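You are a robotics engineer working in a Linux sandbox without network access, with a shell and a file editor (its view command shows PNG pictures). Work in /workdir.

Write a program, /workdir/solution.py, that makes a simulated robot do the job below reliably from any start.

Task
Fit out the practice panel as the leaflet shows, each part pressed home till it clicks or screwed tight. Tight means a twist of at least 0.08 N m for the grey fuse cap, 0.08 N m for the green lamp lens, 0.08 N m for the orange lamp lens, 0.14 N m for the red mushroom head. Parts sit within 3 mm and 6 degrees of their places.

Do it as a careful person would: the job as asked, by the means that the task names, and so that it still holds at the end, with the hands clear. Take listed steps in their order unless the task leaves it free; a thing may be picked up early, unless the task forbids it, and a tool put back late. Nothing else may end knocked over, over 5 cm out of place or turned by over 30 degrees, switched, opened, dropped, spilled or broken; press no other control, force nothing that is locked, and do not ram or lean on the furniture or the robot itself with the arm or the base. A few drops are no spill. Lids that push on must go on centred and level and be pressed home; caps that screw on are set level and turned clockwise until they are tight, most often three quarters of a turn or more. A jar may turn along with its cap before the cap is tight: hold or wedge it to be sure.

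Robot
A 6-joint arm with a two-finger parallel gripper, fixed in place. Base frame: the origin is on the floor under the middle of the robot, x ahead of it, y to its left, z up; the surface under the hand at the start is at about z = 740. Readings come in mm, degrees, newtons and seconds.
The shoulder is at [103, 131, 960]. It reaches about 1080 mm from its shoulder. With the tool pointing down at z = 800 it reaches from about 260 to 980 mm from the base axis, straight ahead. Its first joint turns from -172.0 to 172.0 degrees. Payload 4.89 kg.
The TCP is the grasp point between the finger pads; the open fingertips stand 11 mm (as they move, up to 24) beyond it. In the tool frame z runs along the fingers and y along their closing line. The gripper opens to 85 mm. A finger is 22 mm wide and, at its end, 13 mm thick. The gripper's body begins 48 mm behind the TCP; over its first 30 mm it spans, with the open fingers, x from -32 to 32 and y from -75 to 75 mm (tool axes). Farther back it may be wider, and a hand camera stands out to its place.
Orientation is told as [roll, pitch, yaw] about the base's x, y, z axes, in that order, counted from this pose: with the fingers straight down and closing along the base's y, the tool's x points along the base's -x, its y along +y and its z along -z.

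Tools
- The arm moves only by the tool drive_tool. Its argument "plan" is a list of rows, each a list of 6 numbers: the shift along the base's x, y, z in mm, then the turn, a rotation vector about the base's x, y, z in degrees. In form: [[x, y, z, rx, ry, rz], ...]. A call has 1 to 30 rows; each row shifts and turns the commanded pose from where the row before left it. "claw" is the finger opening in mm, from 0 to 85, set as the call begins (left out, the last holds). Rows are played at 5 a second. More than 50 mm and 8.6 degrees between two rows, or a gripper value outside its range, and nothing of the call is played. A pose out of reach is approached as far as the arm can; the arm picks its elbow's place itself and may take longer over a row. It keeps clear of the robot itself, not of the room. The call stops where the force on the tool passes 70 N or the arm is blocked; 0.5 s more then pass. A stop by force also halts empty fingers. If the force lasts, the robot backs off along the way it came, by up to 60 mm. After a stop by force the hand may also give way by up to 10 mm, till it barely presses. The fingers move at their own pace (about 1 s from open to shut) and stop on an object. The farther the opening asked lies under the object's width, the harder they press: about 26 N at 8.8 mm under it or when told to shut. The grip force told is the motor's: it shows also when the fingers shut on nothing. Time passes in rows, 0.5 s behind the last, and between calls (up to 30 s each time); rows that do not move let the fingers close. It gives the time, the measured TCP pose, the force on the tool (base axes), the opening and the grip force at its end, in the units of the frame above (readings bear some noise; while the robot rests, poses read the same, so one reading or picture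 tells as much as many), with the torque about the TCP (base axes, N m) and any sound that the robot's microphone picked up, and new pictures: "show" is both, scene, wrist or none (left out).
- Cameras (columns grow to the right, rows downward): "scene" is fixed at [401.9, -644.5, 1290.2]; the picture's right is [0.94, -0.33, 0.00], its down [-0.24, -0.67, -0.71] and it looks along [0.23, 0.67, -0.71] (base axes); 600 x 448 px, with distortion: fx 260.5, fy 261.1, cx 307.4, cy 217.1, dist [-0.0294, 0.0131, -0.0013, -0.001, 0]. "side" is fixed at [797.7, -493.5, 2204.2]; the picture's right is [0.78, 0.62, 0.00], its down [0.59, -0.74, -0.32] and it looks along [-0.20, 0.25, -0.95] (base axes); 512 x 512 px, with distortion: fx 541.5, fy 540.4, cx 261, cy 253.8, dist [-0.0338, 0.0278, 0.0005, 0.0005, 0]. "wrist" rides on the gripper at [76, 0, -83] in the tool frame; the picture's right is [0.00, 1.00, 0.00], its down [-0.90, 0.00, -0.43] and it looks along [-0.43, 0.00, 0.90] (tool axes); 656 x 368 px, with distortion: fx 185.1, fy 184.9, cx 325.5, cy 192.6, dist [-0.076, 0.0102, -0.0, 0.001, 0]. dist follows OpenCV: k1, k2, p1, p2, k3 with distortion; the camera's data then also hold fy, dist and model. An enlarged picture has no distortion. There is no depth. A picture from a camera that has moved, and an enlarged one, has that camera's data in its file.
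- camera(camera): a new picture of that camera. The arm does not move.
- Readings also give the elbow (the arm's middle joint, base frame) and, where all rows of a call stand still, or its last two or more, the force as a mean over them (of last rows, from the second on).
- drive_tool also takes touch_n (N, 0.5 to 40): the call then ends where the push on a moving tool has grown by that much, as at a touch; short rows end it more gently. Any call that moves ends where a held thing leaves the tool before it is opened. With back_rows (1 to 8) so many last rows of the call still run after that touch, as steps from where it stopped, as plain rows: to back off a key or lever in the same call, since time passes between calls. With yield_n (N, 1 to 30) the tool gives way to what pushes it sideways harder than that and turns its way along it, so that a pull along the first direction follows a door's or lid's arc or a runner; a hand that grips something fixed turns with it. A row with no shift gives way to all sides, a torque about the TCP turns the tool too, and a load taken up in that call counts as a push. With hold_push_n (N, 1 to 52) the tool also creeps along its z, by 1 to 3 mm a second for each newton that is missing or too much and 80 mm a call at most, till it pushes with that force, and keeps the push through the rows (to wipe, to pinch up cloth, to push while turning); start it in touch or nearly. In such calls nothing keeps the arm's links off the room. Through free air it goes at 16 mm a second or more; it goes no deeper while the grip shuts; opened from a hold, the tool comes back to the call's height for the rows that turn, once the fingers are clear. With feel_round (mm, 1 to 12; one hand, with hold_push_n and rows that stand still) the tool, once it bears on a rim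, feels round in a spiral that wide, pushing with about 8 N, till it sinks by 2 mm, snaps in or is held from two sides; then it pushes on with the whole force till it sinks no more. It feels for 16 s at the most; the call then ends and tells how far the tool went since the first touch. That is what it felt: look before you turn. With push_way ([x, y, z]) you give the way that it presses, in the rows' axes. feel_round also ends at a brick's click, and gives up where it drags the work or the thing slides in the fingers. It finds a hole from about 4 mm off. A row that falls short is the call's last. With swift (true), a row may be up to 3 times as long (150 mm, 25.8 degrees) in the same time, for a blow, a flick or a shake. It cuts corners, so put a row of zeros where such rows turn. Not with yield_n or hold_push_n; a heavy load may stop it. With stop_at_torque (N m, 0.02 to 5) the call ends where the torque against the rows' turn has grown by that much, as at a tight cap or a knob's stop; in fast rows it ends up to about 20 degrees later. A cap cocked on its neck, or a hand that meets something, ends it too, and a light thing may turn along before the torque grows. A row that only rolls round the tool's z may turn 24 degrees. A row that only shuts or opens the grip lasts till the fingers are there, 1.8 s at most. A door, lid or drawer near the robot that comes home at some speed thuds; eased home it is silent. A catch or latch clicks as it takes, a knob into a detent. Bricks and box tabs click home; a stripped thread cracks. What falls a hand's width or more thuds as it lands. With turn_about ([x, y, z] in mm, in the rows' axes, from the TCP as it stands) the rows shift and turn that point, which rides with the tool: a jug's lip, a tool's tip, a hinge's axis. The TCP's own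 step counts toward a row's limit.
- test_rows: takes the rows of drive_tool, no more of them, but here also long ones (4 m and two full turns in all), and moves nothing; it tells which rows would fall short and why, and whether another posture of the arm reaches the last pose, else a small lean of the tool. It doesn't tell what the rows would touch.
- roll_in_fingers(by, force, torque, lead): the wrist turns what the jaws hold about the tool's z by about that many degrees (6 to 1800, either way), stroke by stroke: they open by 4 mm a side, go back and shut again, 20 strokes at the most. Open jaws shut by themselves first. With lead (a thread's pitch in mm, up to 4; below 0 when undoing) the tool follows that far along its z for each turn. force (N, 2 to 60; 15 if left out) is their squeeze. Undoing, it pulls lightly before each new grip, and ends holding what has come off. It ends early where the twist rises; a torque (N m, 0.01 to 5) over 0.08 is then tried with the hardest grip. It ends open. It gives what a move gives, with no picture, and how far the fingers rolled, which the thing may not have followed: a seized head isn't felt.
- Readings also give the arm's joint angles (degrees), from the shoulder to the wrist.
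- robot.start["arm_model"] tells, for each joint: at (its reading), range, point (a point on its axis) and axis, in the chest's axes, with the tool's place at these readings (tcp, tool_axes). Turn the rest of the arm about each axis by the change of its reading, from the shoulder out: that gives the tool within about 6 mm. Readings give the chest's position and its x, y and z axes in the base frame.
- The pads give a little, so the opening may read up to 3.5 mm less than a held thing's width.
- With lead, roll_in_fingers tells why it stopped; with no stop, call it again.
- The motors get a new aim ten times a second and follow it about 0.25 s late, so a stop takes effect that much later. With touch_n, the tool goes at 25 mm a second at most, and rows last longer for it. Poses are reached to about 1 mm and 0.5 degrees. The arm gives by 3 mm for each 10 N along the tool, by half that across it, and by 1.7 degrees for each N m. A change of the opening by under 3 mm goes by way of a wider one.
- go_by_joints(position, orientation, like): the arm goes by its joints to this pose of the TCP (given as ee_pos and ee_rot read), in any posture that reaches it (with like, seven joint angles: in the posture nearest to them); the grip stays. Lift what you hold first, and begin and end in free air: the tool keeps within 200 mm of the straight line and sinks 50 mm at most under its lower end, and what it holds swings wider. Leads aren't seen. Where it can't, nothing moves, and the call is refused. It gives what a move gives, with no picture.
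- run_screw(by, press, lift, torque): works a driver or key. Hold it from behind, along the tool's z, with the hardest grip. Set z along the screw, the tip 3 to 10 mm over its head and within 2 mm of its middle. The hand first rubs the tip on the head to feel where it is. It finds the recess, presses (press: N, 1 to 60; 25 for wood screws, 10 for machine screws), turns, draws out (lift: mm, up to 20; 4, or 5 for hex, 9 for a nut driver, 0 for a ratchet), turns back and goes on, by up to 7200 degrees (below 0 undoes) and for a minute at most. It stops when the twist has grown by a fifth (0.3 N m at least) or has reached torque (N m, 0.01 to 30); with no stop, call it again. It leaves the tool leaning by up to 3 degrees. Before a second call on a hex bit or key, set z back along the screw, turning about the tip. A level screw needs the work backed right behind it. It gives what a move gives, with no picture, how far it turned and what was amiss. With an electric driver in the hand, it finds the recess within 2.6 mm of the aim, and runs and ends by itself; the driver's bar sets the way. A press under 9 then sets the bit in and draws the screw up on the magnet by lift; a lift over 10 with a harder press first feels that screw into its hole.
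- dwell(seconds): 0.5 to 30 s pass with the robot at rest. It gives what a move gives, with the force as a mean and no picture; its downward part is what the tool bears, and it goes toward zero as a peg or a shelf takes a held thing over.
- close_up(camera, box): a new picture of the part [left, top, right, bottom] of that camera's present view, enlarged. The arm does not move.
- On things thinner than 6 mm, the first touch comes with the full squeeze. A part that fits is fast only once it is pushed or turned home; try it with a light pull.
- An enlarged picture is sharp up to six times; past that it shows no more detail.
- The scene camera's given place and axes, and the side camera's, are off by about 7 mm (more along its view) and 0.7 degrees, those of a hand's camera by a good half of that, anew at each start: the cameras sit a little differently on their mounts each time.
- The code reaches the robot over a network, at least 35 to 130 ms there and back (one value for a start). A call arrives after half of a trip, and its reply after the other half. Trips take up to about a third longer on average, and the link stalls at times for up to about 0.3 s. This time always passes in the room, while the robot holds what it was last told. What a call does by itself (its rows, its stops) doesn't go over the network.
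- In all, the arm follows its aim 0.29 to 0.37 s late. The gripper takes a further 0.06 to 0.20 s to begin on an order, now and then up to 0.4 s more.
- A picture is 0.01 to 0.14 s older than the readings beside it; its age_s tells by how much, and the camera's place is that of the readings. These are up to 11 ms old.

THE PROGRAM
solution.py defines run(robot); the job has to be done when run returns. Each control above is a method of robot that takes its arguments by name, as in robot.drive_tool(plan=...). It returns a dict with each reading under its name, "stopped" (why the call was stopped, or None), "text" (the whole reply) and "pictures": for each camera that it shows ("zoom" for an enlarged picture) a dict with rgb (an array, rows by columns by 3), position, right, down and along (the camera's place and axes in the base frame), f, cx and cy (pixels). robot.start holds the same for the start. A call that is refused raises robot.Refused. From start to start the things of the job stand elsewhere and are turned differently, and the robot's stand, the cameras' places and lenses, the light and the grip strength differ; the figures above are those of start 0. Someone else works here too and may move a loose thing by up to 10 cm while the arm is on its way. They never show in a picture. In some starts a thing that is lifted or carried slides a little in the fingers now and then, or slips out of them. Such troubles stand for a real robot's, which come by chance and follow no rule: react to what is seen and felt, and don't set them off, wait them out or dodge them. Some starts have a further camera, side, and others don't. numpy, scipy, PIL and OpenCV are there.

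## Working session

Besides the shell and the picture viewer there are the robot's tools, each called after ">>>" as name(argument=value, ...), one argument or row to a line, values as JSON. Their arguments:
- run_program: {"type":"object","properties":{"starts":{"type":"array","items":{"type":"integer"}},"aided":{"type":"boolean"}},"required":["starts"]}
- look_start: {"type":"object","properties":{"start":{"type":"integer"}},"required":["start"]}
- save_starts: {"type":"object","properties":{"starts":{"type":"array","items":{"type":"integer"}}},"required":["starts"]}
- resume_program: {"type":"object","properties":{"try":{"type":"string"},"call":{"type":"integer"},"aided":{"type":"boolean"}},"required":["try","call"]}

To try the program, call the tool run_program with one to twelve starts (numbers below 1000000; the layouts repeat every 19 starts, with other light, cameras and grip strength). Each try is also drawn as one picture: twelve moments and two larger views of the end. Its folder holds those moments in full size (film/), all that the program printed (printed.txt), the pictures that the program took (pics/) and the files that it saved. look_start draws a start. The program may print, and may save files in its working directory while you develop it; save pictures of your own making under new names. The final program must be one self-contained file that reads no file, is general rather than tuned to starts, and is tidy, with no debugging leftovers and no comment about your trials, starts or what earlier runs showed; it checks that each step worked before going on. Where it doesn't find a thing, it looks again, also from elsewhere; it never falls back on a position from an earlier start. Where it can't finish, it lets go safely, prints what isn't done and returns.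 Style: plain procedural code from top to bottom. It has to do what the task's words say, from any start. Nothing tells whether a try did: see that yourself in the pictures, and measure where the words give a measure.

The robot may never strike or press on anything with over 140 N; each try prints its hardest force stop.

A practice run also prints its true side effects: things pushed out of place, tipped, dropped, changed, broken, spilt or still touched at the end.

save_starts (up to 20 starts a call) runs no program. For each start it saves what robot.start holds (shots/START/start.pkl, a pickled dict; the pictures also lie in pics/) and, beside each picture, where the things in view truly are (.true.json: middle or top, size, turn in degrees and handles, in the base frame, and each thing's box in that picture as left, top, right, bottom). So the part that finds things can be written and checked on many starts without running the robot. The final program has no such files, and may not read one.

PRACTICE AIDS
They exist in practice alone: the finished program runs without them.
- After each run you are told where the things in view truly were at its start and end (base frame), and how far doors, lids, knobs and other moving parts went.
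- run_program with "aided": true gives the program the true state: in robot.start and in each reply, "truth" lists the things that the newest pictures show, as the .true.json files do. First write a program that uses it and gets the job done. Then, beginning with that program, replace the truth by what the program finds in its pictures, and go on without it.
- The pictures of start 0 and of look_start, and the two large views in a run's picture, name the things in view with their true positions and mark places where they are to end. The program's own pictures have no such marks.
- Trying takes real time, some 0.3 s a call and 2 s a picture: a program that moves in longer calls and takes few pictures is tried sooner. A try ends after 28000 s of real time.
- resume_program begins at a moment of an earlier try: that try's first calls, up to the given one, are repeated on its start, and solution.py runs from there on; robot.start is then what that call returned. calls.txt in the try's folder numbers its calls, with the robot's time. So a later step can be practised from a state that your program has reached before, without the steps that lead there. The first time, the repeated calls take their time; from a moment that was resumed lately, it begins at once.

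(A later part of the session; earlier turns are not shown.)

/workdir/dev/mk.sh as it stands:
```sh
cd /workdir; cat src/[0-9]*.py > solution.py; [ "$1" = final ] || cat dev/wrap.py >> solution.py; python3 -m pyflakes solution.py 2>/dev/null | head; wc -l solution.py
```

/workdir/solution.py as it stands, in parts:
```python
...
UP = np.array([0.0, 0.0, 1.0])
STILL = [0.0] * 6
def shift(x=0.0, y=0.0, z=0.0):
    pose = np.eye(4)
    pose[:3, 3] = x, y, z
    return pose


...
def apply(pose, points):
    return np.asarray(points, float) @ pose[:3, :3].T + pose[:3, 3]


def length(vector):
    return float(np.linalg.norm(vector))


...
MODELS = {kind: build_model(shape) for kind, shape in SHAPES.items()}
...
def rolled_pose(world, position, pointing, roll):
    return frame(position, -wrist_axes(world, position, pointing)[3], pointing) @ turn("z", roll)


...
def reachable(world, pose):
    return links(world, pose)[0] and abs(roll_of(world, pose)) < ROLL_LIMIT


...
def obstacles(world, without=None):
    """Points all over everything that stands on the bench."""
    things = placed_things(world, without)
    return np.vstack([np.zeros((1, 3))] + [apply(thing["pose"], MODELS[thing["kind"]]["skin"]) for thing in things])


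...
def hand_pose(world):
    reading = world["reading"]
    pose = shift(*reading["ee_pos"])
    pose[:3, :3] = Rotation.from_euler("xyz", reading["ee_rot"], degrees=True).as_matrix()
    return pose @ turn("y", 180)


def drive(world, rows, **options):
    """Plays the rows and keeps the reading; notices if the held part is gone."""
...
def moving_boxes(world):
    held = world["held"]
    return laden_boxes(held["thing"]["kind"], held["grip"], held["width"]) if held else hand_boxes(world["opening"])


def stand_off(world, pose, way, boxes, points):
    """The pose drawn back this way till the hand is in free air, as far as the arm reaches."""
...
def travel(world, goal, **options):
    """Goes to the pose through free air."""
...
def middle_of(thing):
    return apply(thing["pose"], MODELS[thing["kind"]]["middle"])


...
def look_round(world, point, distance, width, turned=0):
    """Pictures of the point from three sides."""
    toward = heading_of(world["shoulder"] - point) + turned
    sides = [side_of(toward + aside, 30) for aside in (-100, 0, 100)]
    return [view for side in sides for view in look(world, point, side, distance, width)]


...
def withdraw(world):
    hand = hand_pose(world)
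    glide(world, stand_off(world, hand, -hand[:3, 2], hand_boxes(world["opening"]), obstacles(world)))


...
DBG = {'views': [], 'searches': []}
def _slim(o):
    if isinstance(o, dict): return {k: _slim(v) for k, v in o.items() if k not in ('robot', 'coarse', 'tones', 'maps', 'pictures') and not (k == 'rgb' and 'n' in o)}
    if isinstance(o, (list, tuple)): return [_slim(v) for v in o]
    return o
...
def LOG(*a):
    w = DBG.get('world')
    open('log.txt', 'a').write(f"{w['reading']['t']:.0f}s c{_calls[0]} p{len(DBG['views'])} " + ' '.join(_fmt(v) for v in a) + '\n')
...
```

```bash
cd /workdir; sh dev/mk.sh; grep -c "stress test" solution.py; export OMP_NUM_THREADS=1; python3 dev/t16.py s 0 > /dev/null; (timeout 280 python3 dev/t7.py 021_start19 021_start20 021_start21 021_start22 021_start23 021_start24 > /tmp/a.txt 2>&1 & sleep 5; timeout 280 python3 dev/t7.py 022_start25 022_start27 022_start28 022_start30 022_start31 022_start43 > /tmp/b.txt 2>&1; wait); cat /tmp/a.txt /tmp/b.txt
```

```text
1761 solution.py
0
== 021_start19
   green terminal block  shift span 30.0 slant 10/10 2.8
   orange lens  shift span 30.0 slant 10/10 7.4
== 021_start20
   relay  shift span 28.0 slant 10/10 1.6
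== 021_start21
   processor module  shift span 56.0 slant 40/40 3.0
   relay  shift span 28.0 slant 30/60 1.1
== 021_start22
   orange terminal block  shift span 19.6 slant 0/0 shift span 19.6 slant 50/40 2.2
   fuse cap  shift span 25.8 slant 10/10 7.3
== 021_start23
   relay  shift span 21.0 slant 30/60 1.1
   green lens  shift span 30.0 slant 10/10 12.1
== 021_start24
   input module  shift span 56.0 slant 10/10 1.2
   orange terminal block  shift span 17.0 slant 10/10 8.7
== 022_start25
== 022_start27
== 022_start28
   relay  shift span 32.2 slant 50/50 2.3
   fuse  shift span 9.8 slant 0/0 42.7
   fuse cap  shift span 25.8 slant 10/10 8.3
   fuse cap  shift span 25.8 slant 10/10 6.4
== 022_start30
   orange terminal block  shift span 19.6 slant 0/0 shift span 19.6 slant 50/40 2.1
   relay  shift span 21.0 slant 20/20 1.4
   mushroom head  shift span 39.8 slant 10/10 6.8
== 022_start31
   orange lens  shift span 30.0 slant 10/10 9.3
== 022_start43
   input module  shift span 56.0 slant 10/10 1.5
   orange terminal block  shift span 17.0 slant 10/10 10.0
```

>>> run_program(
  starts=[26,29,32,33,34,35],
)

```text
start 26: the program ran to its end; ended at 1261 s after 445 calls; force stops 0; side effects: none; picture: runs/024_start26/film.png
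truly, at the start (base frame, mm): white fuse middle [776.0, -154.0, 759.0], turned 95.0 degrees; white fuse middle [800.0, 10.0, 759.0], turned 26.0 degrees; black power module middle [586.0, 545.0, 769.0], turned 38.0 degrees; white processor module middle [840.0, 129.0, 769.0], turned -157.0 degrees; blue input module middle [939.0, 333.0, 772.0], turned 23.0 degrees; red output module middle [706.0, 505.0, 772.0], turned -7.0 degrees; green terminal block middle [523.0, 11.0, 752.0], turned 136.0 degrees; orange terminal block middle [595.0, -442.0, 752.0], turned -21.0 degrees; clear relay middle [798.0, 50.0, 760.0], turned 100.0 degrees; clear relay middle [693.0, -455.0, 760.0], turned 178.0 degrees; clear relay middle [840.0, -143.0, 760.0], turned -50.0 degrees; grey fuse cap middle [521.0, 88.0, 754.0], turned 178.0 degrees; grey fuse cap middle [620.0, -177.0, 754.0], turned -89.0 degrees; green lamp lens middle [844.0, -24.0, 751.0], turned 12.0 degrees; orange lamp lens middle [872.0, -242.0, 751.0], turned 178.0 degrees; red mushroom head middle [560.0, -294.0, 754.0], turned -100.0 degrees
truly, at the end (base frame, mm): black power module middle [678.0, 245.0, 799.0], turned -90.0 degrees; white processor module middle [678.0, 195.0, 799.0], turned -90.0 degrees; blue input module middle [678.0, 145.0, 802.0], turned -90.0 degrees; red output module middle [678.0, 95.0, 802.0], turned -90.0 degrees; green terminal block middle [670.0, 145.0, 838.0], turned 90.0 degrees; orange terminal block middle [670.0, 95.0, 838.0], turned -90.0 degrees; clear relay middle [684.0, 30.0, 806.0], turned 90.0 degrees; clear relay middle [683.0, -70.0, 806.0], turned 90.0 degrees; clear relay middle [683.0, -20.0, 806.0], turned -90.0 degrees; grey fuse cap middle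 [598.0, 240.0, 799.0], turned -82.0 degrees; grey fuse cap middle [598.0, 175.0, 799.0], turned 63.0 degrees; green lamp lens middle [598.0, 95.0, 790.0], turned 86.0 degrees; orange lamp lens middle [598.0, 25.0, 790.0], turned -76.0 degrees; red mushroom head middle [598.0, -65.0, 804.0], turned 9.0 degrees; grey duct lid middle [746.0, -5.0, 796.0], turned -90.0 degrees
fuse: the hand can't get hold of it
All parts are fitted.
real 1503 cpu 156 pics 76

start 29: the program ran to its end; ended at 1186 s after 422 calls; force stops 0; side effects: none; picture: runs/024_start29/film.png
truly, at the start (base frame, mm): white fuse middle [786.0, -72.0, 759.0], turned 91.0 degrees; white fuse middle [487.0, -117.0, 759.0], turned -97.0 degrees; black power module middle [734.0, 325.0, 769.0], turned -98.0 degrees; white processor module middle [759.0, 112.0, 769.0], turned -149.0 degrees; blue input module middle [488.0, 516.0, 772.0], turned 30.0 degrees; red output module middle [697.0, 412.0, 772.0], turned 50.0 degrees; green terminal block middle [806.0, -155.0, 752.0], turned -21.0 degrees; orange terminal block middle [761.0, -263.0, 752.0], turned -1.0 degrees; clear relay middle [499.0, -160.0, 760.0], turned 155.0 degrees; clear relay middle [554.0, -371.0, 760.0], turned 18.0 degrees; clear relay middle [774.0, 25.0, 760.0], turned -55.0 degrees; grey fuse cap middle [696.0, -4.0, 754.0], turned -16.0 degrees; grey fuse cap middle [426.0, -162.0, 754.0], turned 10.0 degrees; green lamp lens middle [891.0, -239.0, 751.0], turned 47.0 degrees; orange lamp lens middle [648.0, -331.0, 751.0], turned 87.0 degrees; red mushroom head middle [440.0, -107.0, 754.0], turned 78.0 degrees
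truly, at the end (base frame, mm): white fuse middle [498.0, 290.0, 789.0], turned -53.0 degrees; black power module middle [578.0, 295.0, 799.0], turned -90.0 degrees; white processor module middle [578.0, 245.0, 799.0], turned -90.0 degrees; blue input module middle [578.0, 195.0, 802.0], turned -90.0 degrees; red output module middle [578.0, 145.0, 802.0], turned -90.0 degrees; green terminal block middle [570.0, 195.0, 838.0], turned 90.0 degrees; orange terminal block middle [570.0, 145.0, 838.0], turned 90.0 degrees; clear relay middle [583.0, 30.0, 806.0], turned 90.0 degrees; clear relay middle [583.0, -20.0, 806.0], turned -90.0 degrees; clear relay middle [583.0, 80.0, 806.0], turned -90.0 degrees; grey fuse cap middle [498.0, 290.0, 799.0], turned 83.0 degrees; grey fuse cap middle [498.0, 225.0, 799.0], turned 170.0 degrees; green lamp lens middle [498.0, 145.0, 790.0], turned 132.0 degrees; orange lamp lens middle [498.0, 75.0, 790.0], turned -134.0 degrees; red mushroom head middle [498.0, -15.0, 804.0], turned -141.0 degrees; grey duct lid middle [646.0, 45.0, 796.0], turned 90.0 degrees
All parts are fitted.
real 1501 cpu 132 pics 71

start 32: the program ran to its end; ended at 1344 s after 491 calls; force stops 0; side effects: none; picture: runs/024_start32/film.png
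truly, at the start (base frame, mm): white fuse middle [482.0, -595.0, 759.0], turned -137.0 degrees; white fuse middle [751.0, -251.0, 759.0], turned -120.0 degrees; black power module middle [500.0, 311.0, 769.0], turned 57.0 degrees; white processor module middle [800.0, -178.0, 769.0], turned 2.0 degrees; blue input module middle [770.0, 230.0, 772.0], turned -175.0 degrees; red output module middle [716.0, 143.0, 772.0], turned 165.0 degrees; green terminal block middle [568.0, -568.0, 752.0], turned 165.0 degrees; orange terminal block middle [824.0, -431.0, 752.0], turned 105.0 degrees; clear relay middle [730.0, -191.0, 760.0], turned 156.0 degrees; clear relay middle [743.0, -140.0, 760.0], turned 140.0 degrees; clear relay middle [701.0, -530.0, 766.0], turned -25.0 degrees; grey fuse cap middle [749.0, -353.0, 754.0], turned 59.0 degrees; grey fuse cap middle [551.0, -432.0, 754.0], turned 111.0 degrees; green lamp lens middle [819.0, -337.0, 751.0], turned -66.0 degrees; orange lamp lens middle [599.0, -518.0, 751.0], turned 12.0 degrees; red mushroom head middle [489.0, -391.0, 754.0], turned -64.0 degrees
truly, at the end (base frame, mm): white fuse middle [548.0, -25.0, 789.0], turned -93.0 degrees; white fuse middle [548.0, 40.0, 789.0], turned -120.0 degrees; black power module middle [628.0, 45.0, 799.0], turned -90.0 degrees; white processor module middle [628.0, -5.0, 799.0], turned -90.0 degrees; blue input module middle [628.0, -55.0, 802.0], turned -90.0 degrees; red output module middle [628.0, -105.0, 802.0], turned -90.0 degrees; green terminal block middle [620.0, -55.0, 838.0], turned 90.0 degrees; orange terminal block middle [620.0, -105.0, 838.0], turned 90.0 degrees; clear relay middle [633.0, -220.0, 806.0], turned -90.0 degrees; clear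 relay middle [633.0, -270.0, 806.0], turned -90.0 degrees; clear relay middle [633.0, -170.0, 806.0], turned -89.0 degrees; grey fuse cap middle [548.0, 40.0, 799.0], turned -164.0 degrees; grey fuse cap middle [548.0, -25.0, 799.0], turned -121.0 degrees; green lamp lens middle [548.0, -105.0, 790.0], turned 19.0 degrees; orange lamp lens middle [548.0, -175.0, 790.0], turned 97.0 degrees; red mushroom head middle [548.0, -265.0, 804.0], turned 40.0 degrees
duct cover: it isn't home
All parts are fitted.
real 1592 cpu 165 pics 82

start 33: the program ran to its end; ended at 1272 s after 435 calls; force stops 0; side effects: none; picture: runs/024_start33/film.png
truly, at the start (base frame, mm): white fuse middle [497.0, -152.0, 759.0], turned 128.0 degrees; white fuse middle [553.0, -194.0, 759.0], turned 110.0 degrees; black power module middle [485.0, 373.0, 769.0], turned -170.0 degrees; white processor module middle [569.0, 507.0, 769.0], turned -101.0 degrees; blue input module middle [797.0, 310.0, 772.0], turned -31.0 degrees; red output module middle [553.0, 584.0, 772.0], turned 36.0 degrees; green terminal block middle [538.0, -333.0, 752.0], turned 42.0 degrees; orange terminal block middle [596.0, -238.0, 752.0], turned -81.0 degrees; clear relay middle [880.0, -294.0, 760.0], turned -111.0 degrees; clear relay middle [820.0, -48.0, 760.0], turned 80.0 degrees; clear relay middle [804.0, -176.0, 760.0], turned -146.0 degrees; grey fuse cap middle [739.0, -45.0, 754.0], turned -19.0 degrees; grey fuse cap middle [805.0, -416.0, 754.0], turned 32.0 degrees; green lamp lens middle [479.0, 82.0, 751.0], turned -89.0 degrees; orange lamp lens middle [466.0, -108.0, 751.0], turned 56.0 degrees; red mushroom head middle [586.0, -418.0, 754.0], turned -178.0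 degrees
truly, at the end (base frame, mm): white fuse middle [549.0, 240.0, 789.0], turned -127.0 degrees; white fuse middle [548.0, 174.0, 789.0], turned 141.0 degrees; black power module middle [628.0, 245.0, 799.0], turned -90.0 degrees; white processor module middle [628.0, 195.0, 799.0], turned -90.0 degrees; blue input module middle [628.0, 145.0, 802.0], turned -90.0 degrees; red output module middle [628.0, 95.0, 802.0], turned -90.0 degrees; green terminal block middle [620.0, 145.0, 838.0], turned 90.0 degrees; orange terminal block middle [620.0, 95.0, 838.0], turned -90.0 degrees; clear relay middle [633.0, -70.0, 806.0], turned -90.0 degrees; clear relay middle [633.0, 30.0, 806.0], turned 90.0 degrees; clear relay middle [633.0, -20.0, 806.0], turned 90.0 degrees; grey fuse cap middle [548.0, 240.0, 799.0], turned 74.0 degrees; grey fuse cap middle [548.0, 175.0, 799.0], turned 169.0 degrees; green lamp lens middle [548.0, 95.0, 790.0], turned -31.0 degrees; orange lamp lens middle [548.0, 25.0, 790.0], turned 165.0 degrees; red mushroom head middle [548.0, -65.0, 804.0], turned -84.0 degrees
fuse: it isn't where it was seen
All parts are fitted.
real 1586 cpu 142 pics 76

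start 34: the program ran to its end; ended at 1243 s after 440 calls; force stops 0; side effects: none; picture: runs/024_start34/film.png
truly, at the start (base frame, mm): white fuse middle [706.0, -222.0, 765.0], turned -45.0 degrees; white fuse middle [468.0, 1.0, 759.0], turned 112.0 degrees; black power module middle [691.0, 387.0, 769.0], turned -49.0 degrees; white processor module middle [779.0, 360.0, 769.0], turned 171.0 degrees; blue input module middle [714.0, 320.0, 772.0], turned -104.0 degrees; red output module middle [566.0, 373.0, 772.0], turned 141.0 degrees; green terminal block middle [697.0, -334.0, 758.0], turned 129.0 degrees; orange terminal block middle [554.0, -241.0, 752.0], turned -70.0 degrees; clear relay middle [813.0, -345.0, 760.0], turned 23.0 degrees; clear relay middle [822.0, -116.0, 760.0], turned -104.0 degrees; clear relay middle [768.0, -127.0, 760.0], turned -159.0 degrees; grey fuse cap middle [461.0, -158.0, 754.0], turned -30.0 degrees; grey fuse cap middle [758.0, -81.0, 754.0], turned 93.0 degrees; green lamp lens middle [664.0, -402.0, 751.0], turned 75.0 degrees; orange lamp lens middle [474.0, -366.0, 751.0], turned -167.0 degrees; red mushroom head middle [537.0, -323.0, 754.0], turned -148.0 degrees
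truly, at the end (base frame, mm): white fuse middle [548.0, 175.0, 789.0], turned -15.0 degrees; black power module middle [628.0, 245.0, 799.0], turned -90.0 degrees; white processor module middle [628.0, 195.0, 799.0], turned -90.0 degrees; blue input module middle [628.0, 145.0, 802.0], turned -90.0 degrees; red output module middle [628.0, 95.0, 802.0], turned -90.0 degrees; green terminal block middle [620.0, 145.0, 838.0], turned 90.0 degrees; orange terminal block middle [620.0, 95.0, 838.0], turned -90.0 degrees; clear relay middle [633.0, -70.0, 806.0], turned -90.0 degrees; clear relay middle [633.0, -20.0, 806.0], turned -90.0 degrees; clear relay middle [633.0, 30.0, 806.0], turned -90.0 degrees; grey fuse cap middle [548.0, 175.0, 799.0], turned 107.0 degrees; grey fuse cap middle [548.0, 240.0, 799.0], turned -152.0 degrees; green lamp lens middle [548.0, 95.0, 790.0], turned 180.0 degrees; orange lamp lens middle [548.0, 25.0, 790.0], turned -39.0 degrees; red mushroom head middle [548.0, -65.0, 804.0], turned -40.0 degrees; grey duct lid middle [696.0, -5.0, 796.0], turned -90.0 degrees
All parts are fitted.
real 1594 cpu 142 pics 73

start 35: the program ran to its end; ended at 1408 s after 486 calls; force stops 0; side effects: none; picture: runs/024_start35/film.png
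truly, at the start (base frame, mm): white fuse middle [819.0, 7.0, 759.0], turned -34.0 degrees; white fuse middle [906.0, -76.0, 759.0], turned 163.0 degrees; black power module middle [629.0, 470.0, 769.0], turned 67.0 degrees; white processor module middle [735.0, 645.0, 769.0], turned -71.0 degrees; blue input module middle [710.0, 513.0, 772.0], turned -7.0 degrees; red output module middle [830.0, 344.0, 772.0], turned -82.0 degrees; green terminal block middle [797.0, 228.0, 752.0], turned 143.0 degrees; orange terminal block middle [546.0, -201.0, 752.0], turned 115.0 degrees; clear relay middle [528.0, -68.0, 760.0], turned 86.0 degrees; clear relay middle [865.0, 131.0, 760.0], turned -47.0 degrees; clear relay middle [647.0, -169.0, 760.0], turned -136.0 degrees; grey fuse cap middle [694.0, -317.0, 754.0], turned 70.0 degrees; grey fuse cap middle [815.0, 80.0, 754.0], turned -97.0 degrees; green lamp lens middle [590.0, -285.0, 751.0], turned 144.0 degrees; orange lamp lens middle [636.0, -118.0, 751.0], turned -12.0 degrees; red mushroom head middle [883.0, -134.0, 754.0], turned -1.0 degrees
truly, at the end (base frame, mm): white fuse middle [598.0, 340.0, 789.0], turned -4.0 degrees; white fuse middle [598.0, 275.0, 789.0], turned -168.0 degrees; black power module middle [678.0, 345.0, 799.0], turned -90.0 degrees; white processor module middle [678.0, 295.0, 799.0], turned -90.0 degrees; blue input module middle [678.0, 245.0, 802.0], turned -90.0 degrees; red output module middle [678.0, 195.0, 802.0], turned -90.0 degrees; green terminal block middle [670.0, 245.0, 838.0], turned 90.0 degrees; orange terminal block middle [670.0, 195.0, 838.0], turned -90.0 degrees; clear relay middle [683.0, 80.0, 806.0], turned 90.0 degrees; clear relay middle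 [683.0, 130.0, 806.0], turned -90.0 degrees; clear relay middle [683.0, 30.0, 806.0], turned 90.0 degrees; grey fuse cap middle [598.0, 275.0, 799.0], turned -140.0 degrees; grey fuse cap middle [598.0, 340.0, 799.0], turned 3.0 degrees; green lamp lens middle [598.0, 195.0, 790.0], turned -118.0 degrees; orange lamp lens middle [598.0, 125.0, 790.0], turned 105.0 degrees; red mushroom head middle [598.0, 35.0, 804.0], turned 88.0 degrees
duct cover: it slipped out of the fingers
duct cover: it slipped out of the fingers
All parts are fitted.
real 1689 cpu 149 pics 83
```

```bash
cd /workdir; grep -n -B12 -A22 "isn't home" runs/024_start32/log.txt | cut -c1-210; echo; grep -n -B6 -A10 "slipped" runs/024_start35/log.txt | cut -c1-210; echo; grep -n -B4 -A14 "get hold" runs/024_start26/log.txt | cut -c1-210
```

```text
84-572s c253 p51 shut 31.00 35.00 [-0.50 -0.30 0.60]
85-578s c256 p52 grip True [0.66 0.67] [0.00 0.00 0.00]
86-586s c261 p52 push {'hold_push_n': 10, 'yield_n': 2} [696.14 -205.93 794.93] [-0.90 0.10 9.60]
87-589s c262 p53 grip True [0.63 0.70] [0.00 0.00 0.00]
88-589s c262 p53 release [695.75 -205.40 791.52] [0.39 -0.53 3.41] False
89-594s c265 p53 shut 0.00 27.60 [0.10 0.00 -0.70]
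90-600s c268 p53 push {'hold_push_n': 36} [696.30 -205.70 827.80] [-6.80 2.70 36.00]
91-612s c275 p56 measure 3 duct cover 0.72 [0.54 -2.77 2.46 -2.40 -0.55 0.46]
92-612s c275 p56 measure 3 duct cover 0.72 [0.51 -2.54 -0.44 -2.46 -0.26 0.45]
93-612s c275 p56 measure 3 duct cover 0.72 [0.22 -2.05 -3.01 -2.42 1.52 0.44]
94-612s c275 p56 measure 3 duct cover 0.72 [0.36 -2.15 -6.03 -2.39 0.79 0.44]
95-612s c275 p56 measure 3 duct cover 0.55 [-0.81 -24.21 -5.22 -1.11 9.85 0.54]
96:612s c275 p56 PRINT duct cover: it isn't home
97-612s c275 p56 grasp duct cover [696.18 -207.36 799.24] [0.00 0.00 1.00] 31 31 43.00 0.00
98-619s c277 p57 measure 1 duct cover 0.79 [-0.29 1.18 0.00 0.00 0.00 -0.20]
99-628s c283 p57 shut 31.20 35.00 [0.60 0.70 -1.00]
100-632s c286 p58 grip True [0.56 0.65] [0.00 0.00 0.00]
101-641s c291 p58 push {'hold_push_n': 10, 'yield_n': 2} [696.24 -204.57 790.99] [-0.50 3.10 8.80]
102-644s c292 p59 grip True [0.62 0.69] [0.00 0.00 0.00]
103-644s c292 p59 release [695.75 -205.40 791.52] [0.49 0.84 -0.53] False
104-649s c295 p59 shut 0.00 28.50 [0.60 0.50 -0.10]
105-654s c298 p59   ! drive_tool None snap [696.40 -204.50 823.40] [-9.00 5.30 38.00] 0.00
106-654s c298 p59 push {'hold_push_n': 36} [696.40 -204.50 823.40] [-9.00 5.30 38.00]
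107-659s c299 p59 grasp fuse [750.17 -250.42 759.52] [0.00 0.00 1.00] 9.80 9.80 21.80 0.00
108-663s c301 p60 measure 1 fuse 0.70 [-0.09 -0.09 0.00 0.00 0.00 0.00]
109-672s c307 p60 shut 10.20 34.60 [-0.10 0.90 -0.90]
110-679s c310 p61 grip True [0.77 0.79] [-0.00 -0.82 -0.00]
111-686s c315 p61 push {'hold_push_n': 5, 'yield_n': 2} [547.83 39.90 771.24] [-1.60 0.50 5.70]
112-691s c316 p62 grip True [0.79 0.80] [0.00 0.00 0.00]
113-691s c316 p62 release [548.04 39.77 770.52] [-0.21 0.14 0.71] False
114-696s c319 p63 seated True 0.77 [0.07 0.24 0.99 0.00 0.00 0.00]
115-696s c319 p63 grasp fuse [481.65 -594.92 759.52] [0.00 0.00 1.00] 9.80 9.80 21.80 0.00
116-700s c321 p64 measure 1 fuse 0.66 [0.66 -0.21 0.00 0.00 0.00 0.00]
117-709s c327 p64 shut 10.30 35.00 [-0.50 0.50 0.30]
118-717s c330 p65 grip True [0.76 0.78] [0.00 1.29 0.00]

71-520s c226 p47 push {'hold_push_n': 25, 'yield_n': 2} [683.70 30.13 786.30] [-2.50 2.20 24.30]
72-523s c226 p47 release [682.97 29.98 785.26] [0.74 0.15 1.04] True
73-527s c228 p47 shift duct cover [893.13 524.61 745.01] [0.00 0.00 1.00] 31 31 43.00 30.00
74-532s c230 p48 measure 1 duct cover 0.81 [-0.81 0.27 0.00 0.00 0.00 -0.15]
75-544s c236 p48 shut 30.70 31.30 [-0.20 -0.30 0.80]
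76-546s c237 p48   ! drive_tool stopped in row 8: the held thing left the tool; the commanded pose is now the measured one None [853.40 539.40 912.10] [0.10 -0.90 -0.60] 0.00
77:549s c237 p48 PRINT duct cover: it slipped out of the fingers
78-557s c243 p51 search 3 [[duct cover [[869.84 529.71 745.01] [0.00 0.00 1.00]]]] 3.06
79-557s c243 p51 shift duct cover [869.84 529.71 745.01] [0.00 0.00 1.00] 31 31 43.00 20.00
80-571s c246 p52 measure 1 duct cover 0.87 [0.30 0.49 0.00 0.00 0.00 0.11]
81-581s c252 p52 shut 31.10 31.70 [-0.40 0.20 0.50]
82-590s c255 p53 grip True [0.66 0.69] [0.00 0.00 0.00]
83-594s c257 p53   ! drive_tool stopped in row 14: the force on the tool changed by as much as was asked; the commanded pose now lies on the r None [674.70 527.50 768.00] [0.70 0.10 0.80] 31.10
84-597s c257 p53 touch [1.19 -1.44 -10.30 -0.02 0.14 0.07]
85-597s c257 p53 release [673.81 526.44 740.26] [0.06 0.01 0.30] True
86-600s c259 p53 grasp duct cover [673.81 526.44 745.01] [0.00 0.00 1.00] 31 31 43.00 0.00
87-602s c261 p54 measure 1 duct cover 0.88 [-0.13 0.21 0.00 0.00 0.00 -0.39]
88-613s c267 p54 shut 30.60 31.60 [0.30 -0.30 -0.40]
89-616s c269 p54   ! drive_tool stopped in row 12: the held thing left the tool; the commanded pose is now the measured one thud [706.70 330.00 899.90] [-0.20 0.20 0.10] 0.10
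90:620s c269 p54 PRINT duct cover: it slipped out of the fingers
91-628s c275 p57 search 3 [[duct cover [[684.43 441.79 745.01] [0.00 0.00 1.00]]]] 2.24
92-628s c275 p57 grasp duct cover [684.43 441.79 745.01] [0.00 0.00 1.00] 31 31 38.00 0.00
93-634s c277 p58 measure 1 duct cover 0.88 [-0.32 0.06 0.00 0.00 0.00 0.06]
94-644s c283 p58 shut 31.00 32.00 [-0.60 0.20 0.90]
95-653s c286 p59 grip True [0.76 0.76] [0.00 0.00 0.00]
96-662s c291 p59 push {'hold_push_n': 10, 'yield_n': 2} [746.50 95.12 791.36] [-0.90 0.10 9.40]
97-665s c292 p60 grip True [0.74 0.74] [0.00 0.00 0.00]
98-665s c292 p60 release [745.97 94.97 791.26] [0.53 0.15 0.10] False
99-665s c293 p60   ! drive_tool None snap [746.40 95.30 815.40] [0.40 0.50 1.10] 39.40
100-670s c294 p60 grasp fuse [819.50 6.64 759.26] [0.00 0.00 1.00] 9.80 9.80 21.80 0.00

85-577s c264 p52 push {'hold_push_n': 5, 'yield_n': 2} [598.45 239.63 770.42] [0.00 0.00 3.80]
86-582s c265 p53 grip True [0.63 0.58] [0.00 0.00 0.00]
87-582s c265 p53 release [598.16 239.78 770.08] [0.29 -0.15 0.34] False
88-586s c268 p54 seated True 0.73 [-0.08 0.29 1.14 0.00 0.00 0.00]
89:586s c268 p54 PRINT fuse: the hand can't get hold of it
90-604s c274 p57 search 3 [[fuse [[800.36 9.75 759.08] [0.00 0.00 1.00]]]] 2.02
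91-604s c274 p57 grasp fuse [800.36 9.75 759.08] [0.00 0.00 1.00] 9.80 9.80 21.80 0.00
92-613s c276 p58 measure 1 fuse 0.68 [-0.70 0.61 0.00 0.00 0.00 0.00]
93-622s c282 p58 shut 10.00 44.70 [0.70 0.70 0.50]
94-629s c285 p59 grip True [0.73 0.76] [0.00 -0.61 -0.00]
95-637s c290 p59 push {'hold_push_n': 5, 'yield_n': 2} [597.92 174.73 770.78] [-0.50 -0.40 3.70]
96-641s c291 p60 grip True [0.64 0.76] [0.00 0.00 0.00]
97-641s c291 p60 release [598.09 174.78 770.08] [-0.17 -0.05 0.71] False
98-646s c294 p61 seated True 0.73 [-0.00 0.02 1.44 0.00 0.00 0.00]
99-646s c294 p61 grasp fuse cap [520.98 87.51 754.10] [0.00 0.00 1.00] 25.80 25.80 37.80 0.00
100-649s c296 p62 measure 1 fuse cap 0.77 [-0.04 0.56 0.00 0.00 0.00 0.00]
101-658s c302 p62 shut 26.10 44.70 [-0.30 0.00 -0.30]
102-666s c305 p63 grip True [0.71 0.72] [0.00 0.00 0.00]
103-674s c310 p63 push {'hold_push_n': 5, 'yield_n': 2} [597.94 239.90 789.43] [-1.40 -0.30 5.40]
```

View /workdir/runs/024_start32/film.png

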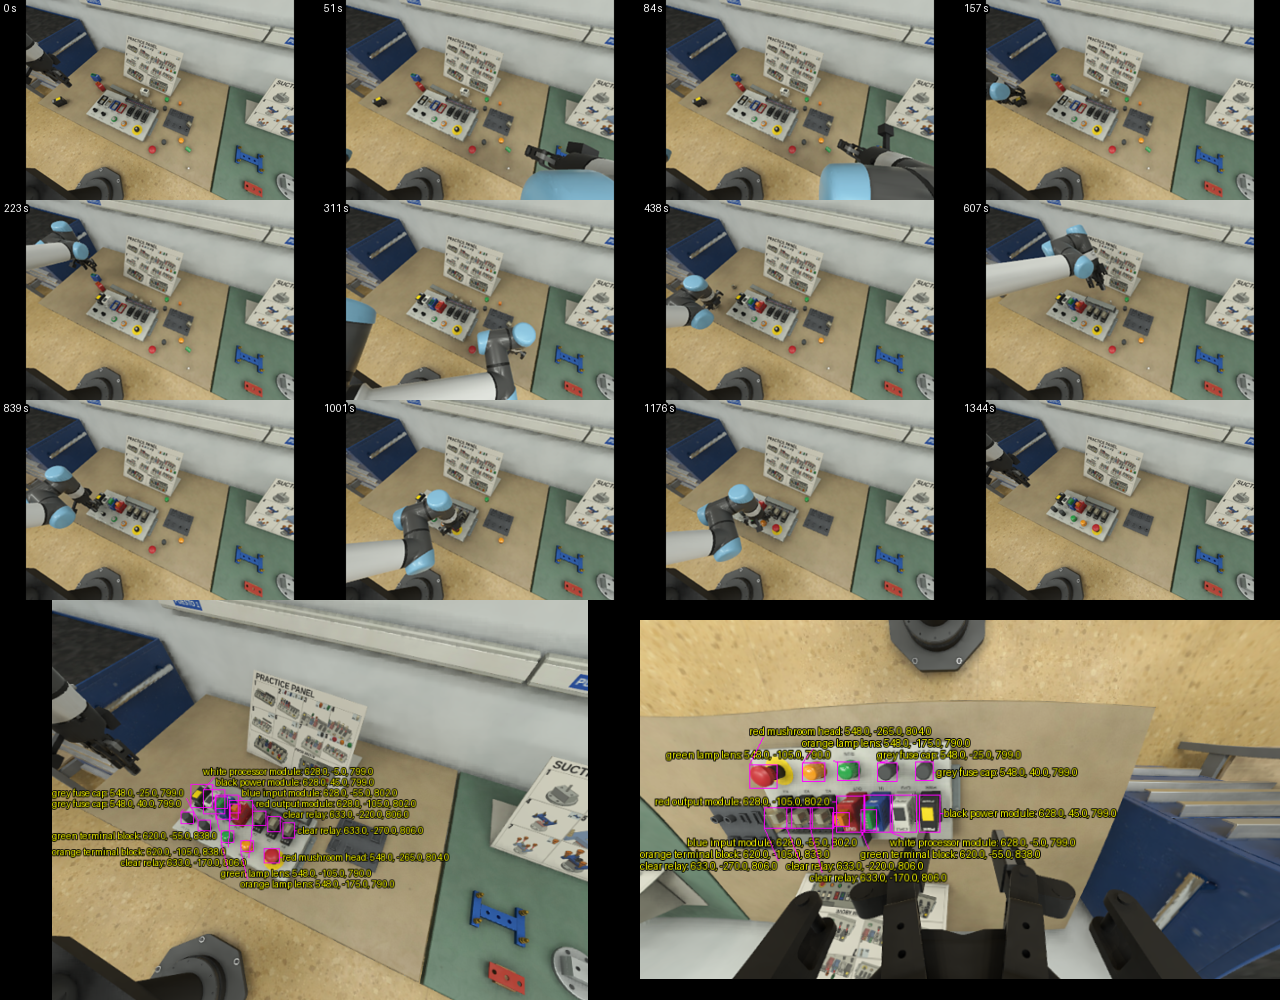

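```bash
cd /workdir; cp solution.py dev/good_024.py; cat > dev/dropper3.py <<'E'

# ======== drop data collection (practice only)
_rng = np.random.default_rng()
_WORD = {'relay': 'relay', 'duct cover': 'duct', 'fuse': 'white fuse', 'fuse cap': 'cap', 'mushroom head': 'mush'}
@_around
def _fit_held_part(f, w, seat):
    held = w['held']; thing = held['thing']; kind = thing['kind']
    if 'module' in kind and _rng.random() < 0.5:
        return f(w, seat)
    tray = next(t for t in w['things'] if t['kind'] == 'tray')
    on_tray = tray['pose'] is not None and _rng.random() < 0.4 and 'module' not in kind and kind != 'duct cover'
    for _ in range(200):
        p = apply(tray['pose'], (_rng.uniform(-50, 50), _rng.uniform(-65, 65), 0)) if on_tray else apply(w['panel']['pose'], (_rng.uniform(-80, 80), _rng.uniform(-180, 180), 0))
        tool = rolled_pose(w, p + UP * (30 if on_tray else 60), -UP, _rng.uniform(-120, 120))
        tool = stand_off(w, tool, UP, moving_boxes(w), obstacles(w))
        if reachable(w, tool) and all(length((p - middle_of(t))[:2]) > 55 for t in w['things'] if t.get('dropped') and t['pose'] is not None): break
    travel(w, tool)
    w['held'] = None
    drive(w, [STILL] * 6, claw=min(85, held['width'] + 20))
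    last = hand_pose(w)[:3, 3]
    withdraw(w)
    views = look_round(w, np.r_[last[:2], w['bench'] + 20], 340, 480)
    T = w['robot'].camera(camera='wrist')['truth']
    c = sorted([t for t in T if _WORD.get(kind, kind.replace('lens', 'lamp')) in t['name']], key=lambda t: length((t['centre'] - last)[:2]))
    if not c or length((c[0]['centre'] - last)[:2]) > 80:
        T = T + w['robot'].camera(camera='scene')['truth']
        c = sorted([t for t in T if _WORD.get(kind, kind.replace('lens', 'lamp')) in t['name']], key=lambda t: length((t['centre'] - last)[:2]))
    DBG.setdefault('drops', []).append(dict(kind=kind, last=last, views=_slim(views), truth=T, things=[dict(t) for t in w['things']], index=[t is thing for t in w['things']].index(True)))
    t = c[0] if c else {'centre': last - 60 * UP}
    LOG('DROP', kind, last, t)
    thing.update(pose=shift(*(t['centre'] - MODELS[kind]['middle'])), fitted=True, dropped=True)
E
sh dev/mk.sh; cat dev/dropper3.py >> solution.py
```

```text
1761 solution.py
```

>>> run_program(
  starts=[3,8,11,15],
  aided=true,
)

```text
start 3: the program ran to its end; ended at 2115 s after 1021 calls; force stops 0; side effects: none; picture: runs/025_start3/film.png
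truly, at the start (base frame, mm): white fuse middle [898.0, 251.0, 759.0], turned -172.0 degrees; white fuse middle [758.0, 349.0, 765.0], turned -6.0 degrees; black power module middle [79.0, 718.0, 769.0], turned 164.0 degrees; white processor module middle [551.0, 654.0, 769.0], turned 6.0 degrees; blue input module middle [291.0, 702.0, 772.0], turned -114.0 degrees; red output module middle [190.0, 761.0, 772.0], turned 151.0 degrees; green terminal block middle [612.0, 208.0, 752.0], turned -169.0 degrees; orange terminal block middle [837.0, 393.0, 748.0], turned -120.0 degrees; clear relay middle [655.0, 263.0, 760.0], turned -122.0 degrees; clear relay middle [708.0, 230.0, 760.0], turned -61.0 degrees; clear relay middle [799.0, 91.0, 760.0], turned 72.0 degrees; grey fuse cap middle [769.0, 167.0, 754.0], turned 96.0 degrees; grey fuse cap middle [936.0, 303.0, 754.0], turned 70.0 degrees; green lamp lens middle [713.0, 480.0, 751.0], turned 20.0 degrees; orange lamp lens middle [630.0, 129.0, 751.0], turned 120.0 degrees; red mushroom head middle [517.0, 240.0, 754.0], turned 66.0 degrees
truly, at the end (base frame, mm): white fuse middle [487.0, 399.0, 775.0], turned 116.0 degrees; white fuse middle [349.0, 521.0, 775.0], turned 156.0 degrees; black power module middle [639.0, 384.0, 811.0], turned -140.0 degrees; white processor module middle [412.0, 547.0, 799.0], turned -45.0 degrees; blue input module middle [509.0, 338.0, 785.0], turned -117.0 degrees; red output module middle [554.0, 454.0, 821.0], turned 135.0 degrees; green terminal block middle [808.0, 291.0, 754.0], turned -135.0 degrees; orange terminal block middle [760.0, 328.0, 758.0], turned -53.0 degrees; clear relay middle [201.0, 625.0, 760.0], turned 70.0 degrees; clear relay middle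 [461.0, 410.0, 790.0], turned 57.0 degrees; clear relay middle [583.0, 369.0, 802.0], turned -26.0 degrees; grey fuse cap middle [21.0, 169.0, 59.0], turned 177.0 degrees; grey fuse cap middle [853.0, 3.0, 753.0], turned 122.0 degrees; green lamp lens middle [261.0, 612.0, 755.0], turned 84.0 degrees; orange lamp lens middle [598.0, 559.0, 755.0], turned 40.0 degrees; red mushroom head middle [406.0, 450.0, 787.0], turned 114.0 degrees
processor module: it slipped out of the fingers
processor module: it isn't where it was seen
relay: it slipped out of the fingers
duct cover: it slipped out of the fingers
Not done: relay, relay, duct cover
real 2663 cpu 339 pics 211

start 8: the program ran to its end; ended at 1325 s after 705 calls; force stops 0; side effects: cp fuse cap1 on the floor; picture: runs/025_start8/film.png
truly, at the start (base frame, mm): white fuse middle [717.0, -438.0, 759.0], turned 28.0 degrees; white fuse middle [505.0, -204.0, 759.0], turned 120.0 degrees; black power module middle [716.0, 426.0, 769.0], turned -168.0 degrees; white processor module middle [607.0, 319.0, 769.0], turned 73.0 degrees; blue input module middle [789.0, 163.0, 772.0], turned 30.0 degrees; red output module middle [528.0, 360.0, 772.0], turned 150.0 degrees; green terminal block middle [519.0, -353.0, 752.0], turned 41.0 degrees; orange terminal block middle [594.0, -340.0, 752.0], turned 49.0 degrees; clear relay middle [814.0, -163.0, 760.0], turned 30.0 degrees; clear relay middle [870.0, -294.0, 760.0], turned 147.0 degrees; clear relay middle [709.0, -322.0, 766.0], turned 146.0 degrees; grey fuse cap middle [809.0, -212.0, 754.0], turned 177.0 degrees; grey fuse cap middle [582.0, -394.0, 754.0], turned -38.0 degrees; green lamp lens middle [550.0, -476.0, 751.0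], turned 26.0 degrees; orange lamp lens middle [546.0, -286.0, 751.0], turned 38.0 degrees; red mushroom head middle [482.0, -116.0, 754.0], turned 86.0 degrees
truly, at the end (base frame, mm): white fuse middle [604.0, 6.0, 783.0], turned 11.0 degrees; white fuse middle [576.0, -137.0, 789.0], turned -95.0 degrees; black power module middle [581.0, -43.0, 806.0], turned -123.0 degrees; white processor module middle [609.0, 129.0, 812.0], turned 63.0 degrees; blue input module middle [653.0, -79.0, 806.0], turned -2.0 degrees; red output module middle [628.0, 45.0, 802.0], turned -90.0 degrees; green terminal block middle [737.0, -287.0, 763.0], turned 90.0 degrees; orange terminal block middle [667.0, -269.0, 759.0], turned 91.0 degrees; clear relay middle [832.0, -5.0, 754.0], turned 4.0 degrees; clear relay middle [525.0, 351.0, 760.0], turned -70.0 degrees; clear relay middle [661.0, 15.0, 784.0], turned -86.0 degrees; grey fuse cap middle [564.0, 226.0, 784.0], turned 41.0 degrees; grey fuse cap middle [60.0, 119.0, 13.0], turned -133.0 degrees; green lamp lens middle [668.0, -294.0, 763.0], turned -146.0 degrees; orange lamp lens middle [452.0, 165.0, 751.0], turned -176.0 degrees; red mushroom head middle [551.0, 79.0, 787.0], turned 116.0 degrees
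relay: the fingers didn't close on it as they should
Not done: relay, duct cover
real 1705 cpu 198 pics 135

start 11: the program ran to its end; ended at 1195 s after 601 calls; force stops 0; side effects: cp fuse cap0 on the floor; picture: runs/025_start11/film.png
truly, at the start (base frame, mm): white fuse middle [614.0, -439.0, 759.0], turned 86.0 degrees; white fuse middle [770.0, -429.0, 759.0], turned 152.0 degrees; black power module middle [626.0, 307.0, 769.0], turned 11.0 degrees; white processor module middle [897.0, 301.0, 769.0], turned 6.0 degrees; blue input module middle [670.0, 520.0, 772.0], turned 180.0 degrees; red output module middle [581.0, 145.0, 772.0], turned -168.0 degrees; green terminal block middle [638.0, -270.0, 752.0], turned -78.0 degrees; orange terminal block middle [897.0, -343.0, 748.0], turned 141.0 degrees; clear relay middle [1008.0, -310.0, 760.0], turned 93.0 degrees; clear relay middle [783.0, -214.0, 760.0], turned 98.0 degrees; clear relay middle [741.0, -327.0, 766.0], turned 67.0 degrees; grey fuse cap middle [579.0, -178.0, 754.0], turned -65.0 degrees; grey fuse cap middle [917.0, -251.0, 754.0], turned 72.0 degrees; green lamp lens middle [837.0, -154.0, 751.0], turned -62.0 degrees; orange lamp lens middle [684.0, -328.0, 751.0], turned 168.0 degrees; red mushroom head middle [864.0, -473.0, 754.0], turned 41.0 degrees
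truly, at the end (base frame, mm): white fuse middle [777.0, 5.0, 775.0], turned 3.0 degrees; white fuse middle [853.0, -301.0, 761.0], turned -1.0 degrees; black power module middle [774.0, -86.0, 812.0], turned 0.0 degrees; white processor module middle [575.0, -14.0, 769.0], turned -167.0 degrees; blue input module middle [728.0, 95.0, 802.0], turned -90.0 degrees; red output module middle [728.0, 45.0, 802.0], turned -90.0 degrees; green terminal block middle [749.0, 56.0, 834.0], turned 16.0 degrees; orange terminal block middle [675.0, 41.0, 782.0], turned 172.0 degrees; clear relay middle [867.0, -137.0, 754.0], turned -175.0 degrees; clear relay middle [804.0, 197.0, 784.0], turned 173.0 degrees; clear relay middle [815.0, -338.0, 766.0], turned 29.0 degrees; grey fuse cap middle [438.0, -98.0, 13.0], turned -90.0 degrees; grey fuse cap middle [728.0, 143.0, 787.0], turned 147.0 degrees; green lamp lens middle [711.0, -306.0, 755.0], turned 58.0 degrees; orange lamp lens middle [685.0, -70.0, 781.0], turned -66.0 degrees; red mushroom head middle [811.0, -302.0, 765.0], turned -36.0 degrees
mushroom head: the fingers didn't close on it as they should
Not done: duct cover
real 1497 cpu 165 pics 121

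start 15: the program ran to its end; ended at 2113 s after 900 calls; force stops 0; side effects: cp output on the floor; cp fuse1 on the floor; picture: runs/025_start15/film.png
truly, at the start (base frame, mm): white fuse middle [706.0, -222.0, 765.0], turned -45.0 degrees; white fuse middle [468.0, 1.0, 759.0], turned 112.0 degrees; black power module middle [691.0, 387.0, 769.0], turned -49.0 degrees; white processor module middle [779.0, 359.0, 769.0], turned 171.0 degrees; blue input module middle [714.0, 319.0, 772.0], turned -104.0 degrees; red output module middle [566.0, 372.0, 772.0], turned 141.0 degrees; green terminal block middle [697.0, -334.0, 758.0], turned 129.0 degrees; orange terminal block middle [554.0, -241.0, 752.0], turned -70.0 degrees; clear relay middle [813.0, -345.0, 760.0], turned 23.0 degrees; clear relay middle [822.0, -116.0, 760.0], turned -104.0 degrees; clear relay middle [768.0, -128.0, 760.0], turned -159.0 degrees; grey fuse cap middle [461.0, -158.0, 754.0], turned -30.0 degrees; grey fuse cap middle [758.0, -81.0, 754.0], turned 93.0 degrees; green lamp lens middle [664.0, -402.0, 751.0], turned 75.0 degrees; orange lamp lens middle [474.0, -367.0, 751.0], turned -167.0 degrees; red mushroom head middle [537.0, -323.0, 754.0], turned -148.0 degrees
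truly, at the end (base frame, mm): white fuse middle [703.0, 401.0, 759.0], turned 39.0 degrees; white fuse middle [205.0, -235.0, 5.0], turned 161.0 degrees; black power module middle [628.0, 245.0, 799.0], turned -90.0 degrees; white processor module middle [628.0, 195.0, 799.0], turned -90.0 degrees; blue input module middle [628.0, 145.0, 802.0], turned -90.0 degrees; red output module middle [160.0, 812.0, 32.0], turned -57.0 degrees; green terminal block middle [568.0, -207.0, 755.0], turned -107.0 degrees; orange terminal block middle [462.0, -5.0, 748.0], turned -129.0 degrees; clear relay middle [747.0, -160.0, 750.0], turned -165.0 degrees; clear relay middle [664.0, -40.0, 798.0], turned 0.0 degrees; clear relay middle [572.0, 228.0, 784.0], turned -25.0 degrees; grey fuse cap middle [461.0, -158.0, 754.0], turned -30.0 degrees; grey fuse cap middle [758.0, -81.0, 754.0], turned 93.0 degrees; green lamp lens middle [501.0, -299.0, 751.0], turned -48.0 degrees; orange lamp lens middle [626.0, 64.0, 785.0], turned 180.0 degrees; red mushroom head middle [622.0, 144.0, 848.0], turned -8.0 degrees
fuse: the hand can't get hold of it
fuse: the hand can't get hold of it
fuse: the hand can't get hold of it
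orange lens: the fingers didn't close on it as they should
Not done: fuse, fuse, fuse cap, fuse cap, green lens
real 3001 cpu 855 pics 182
```

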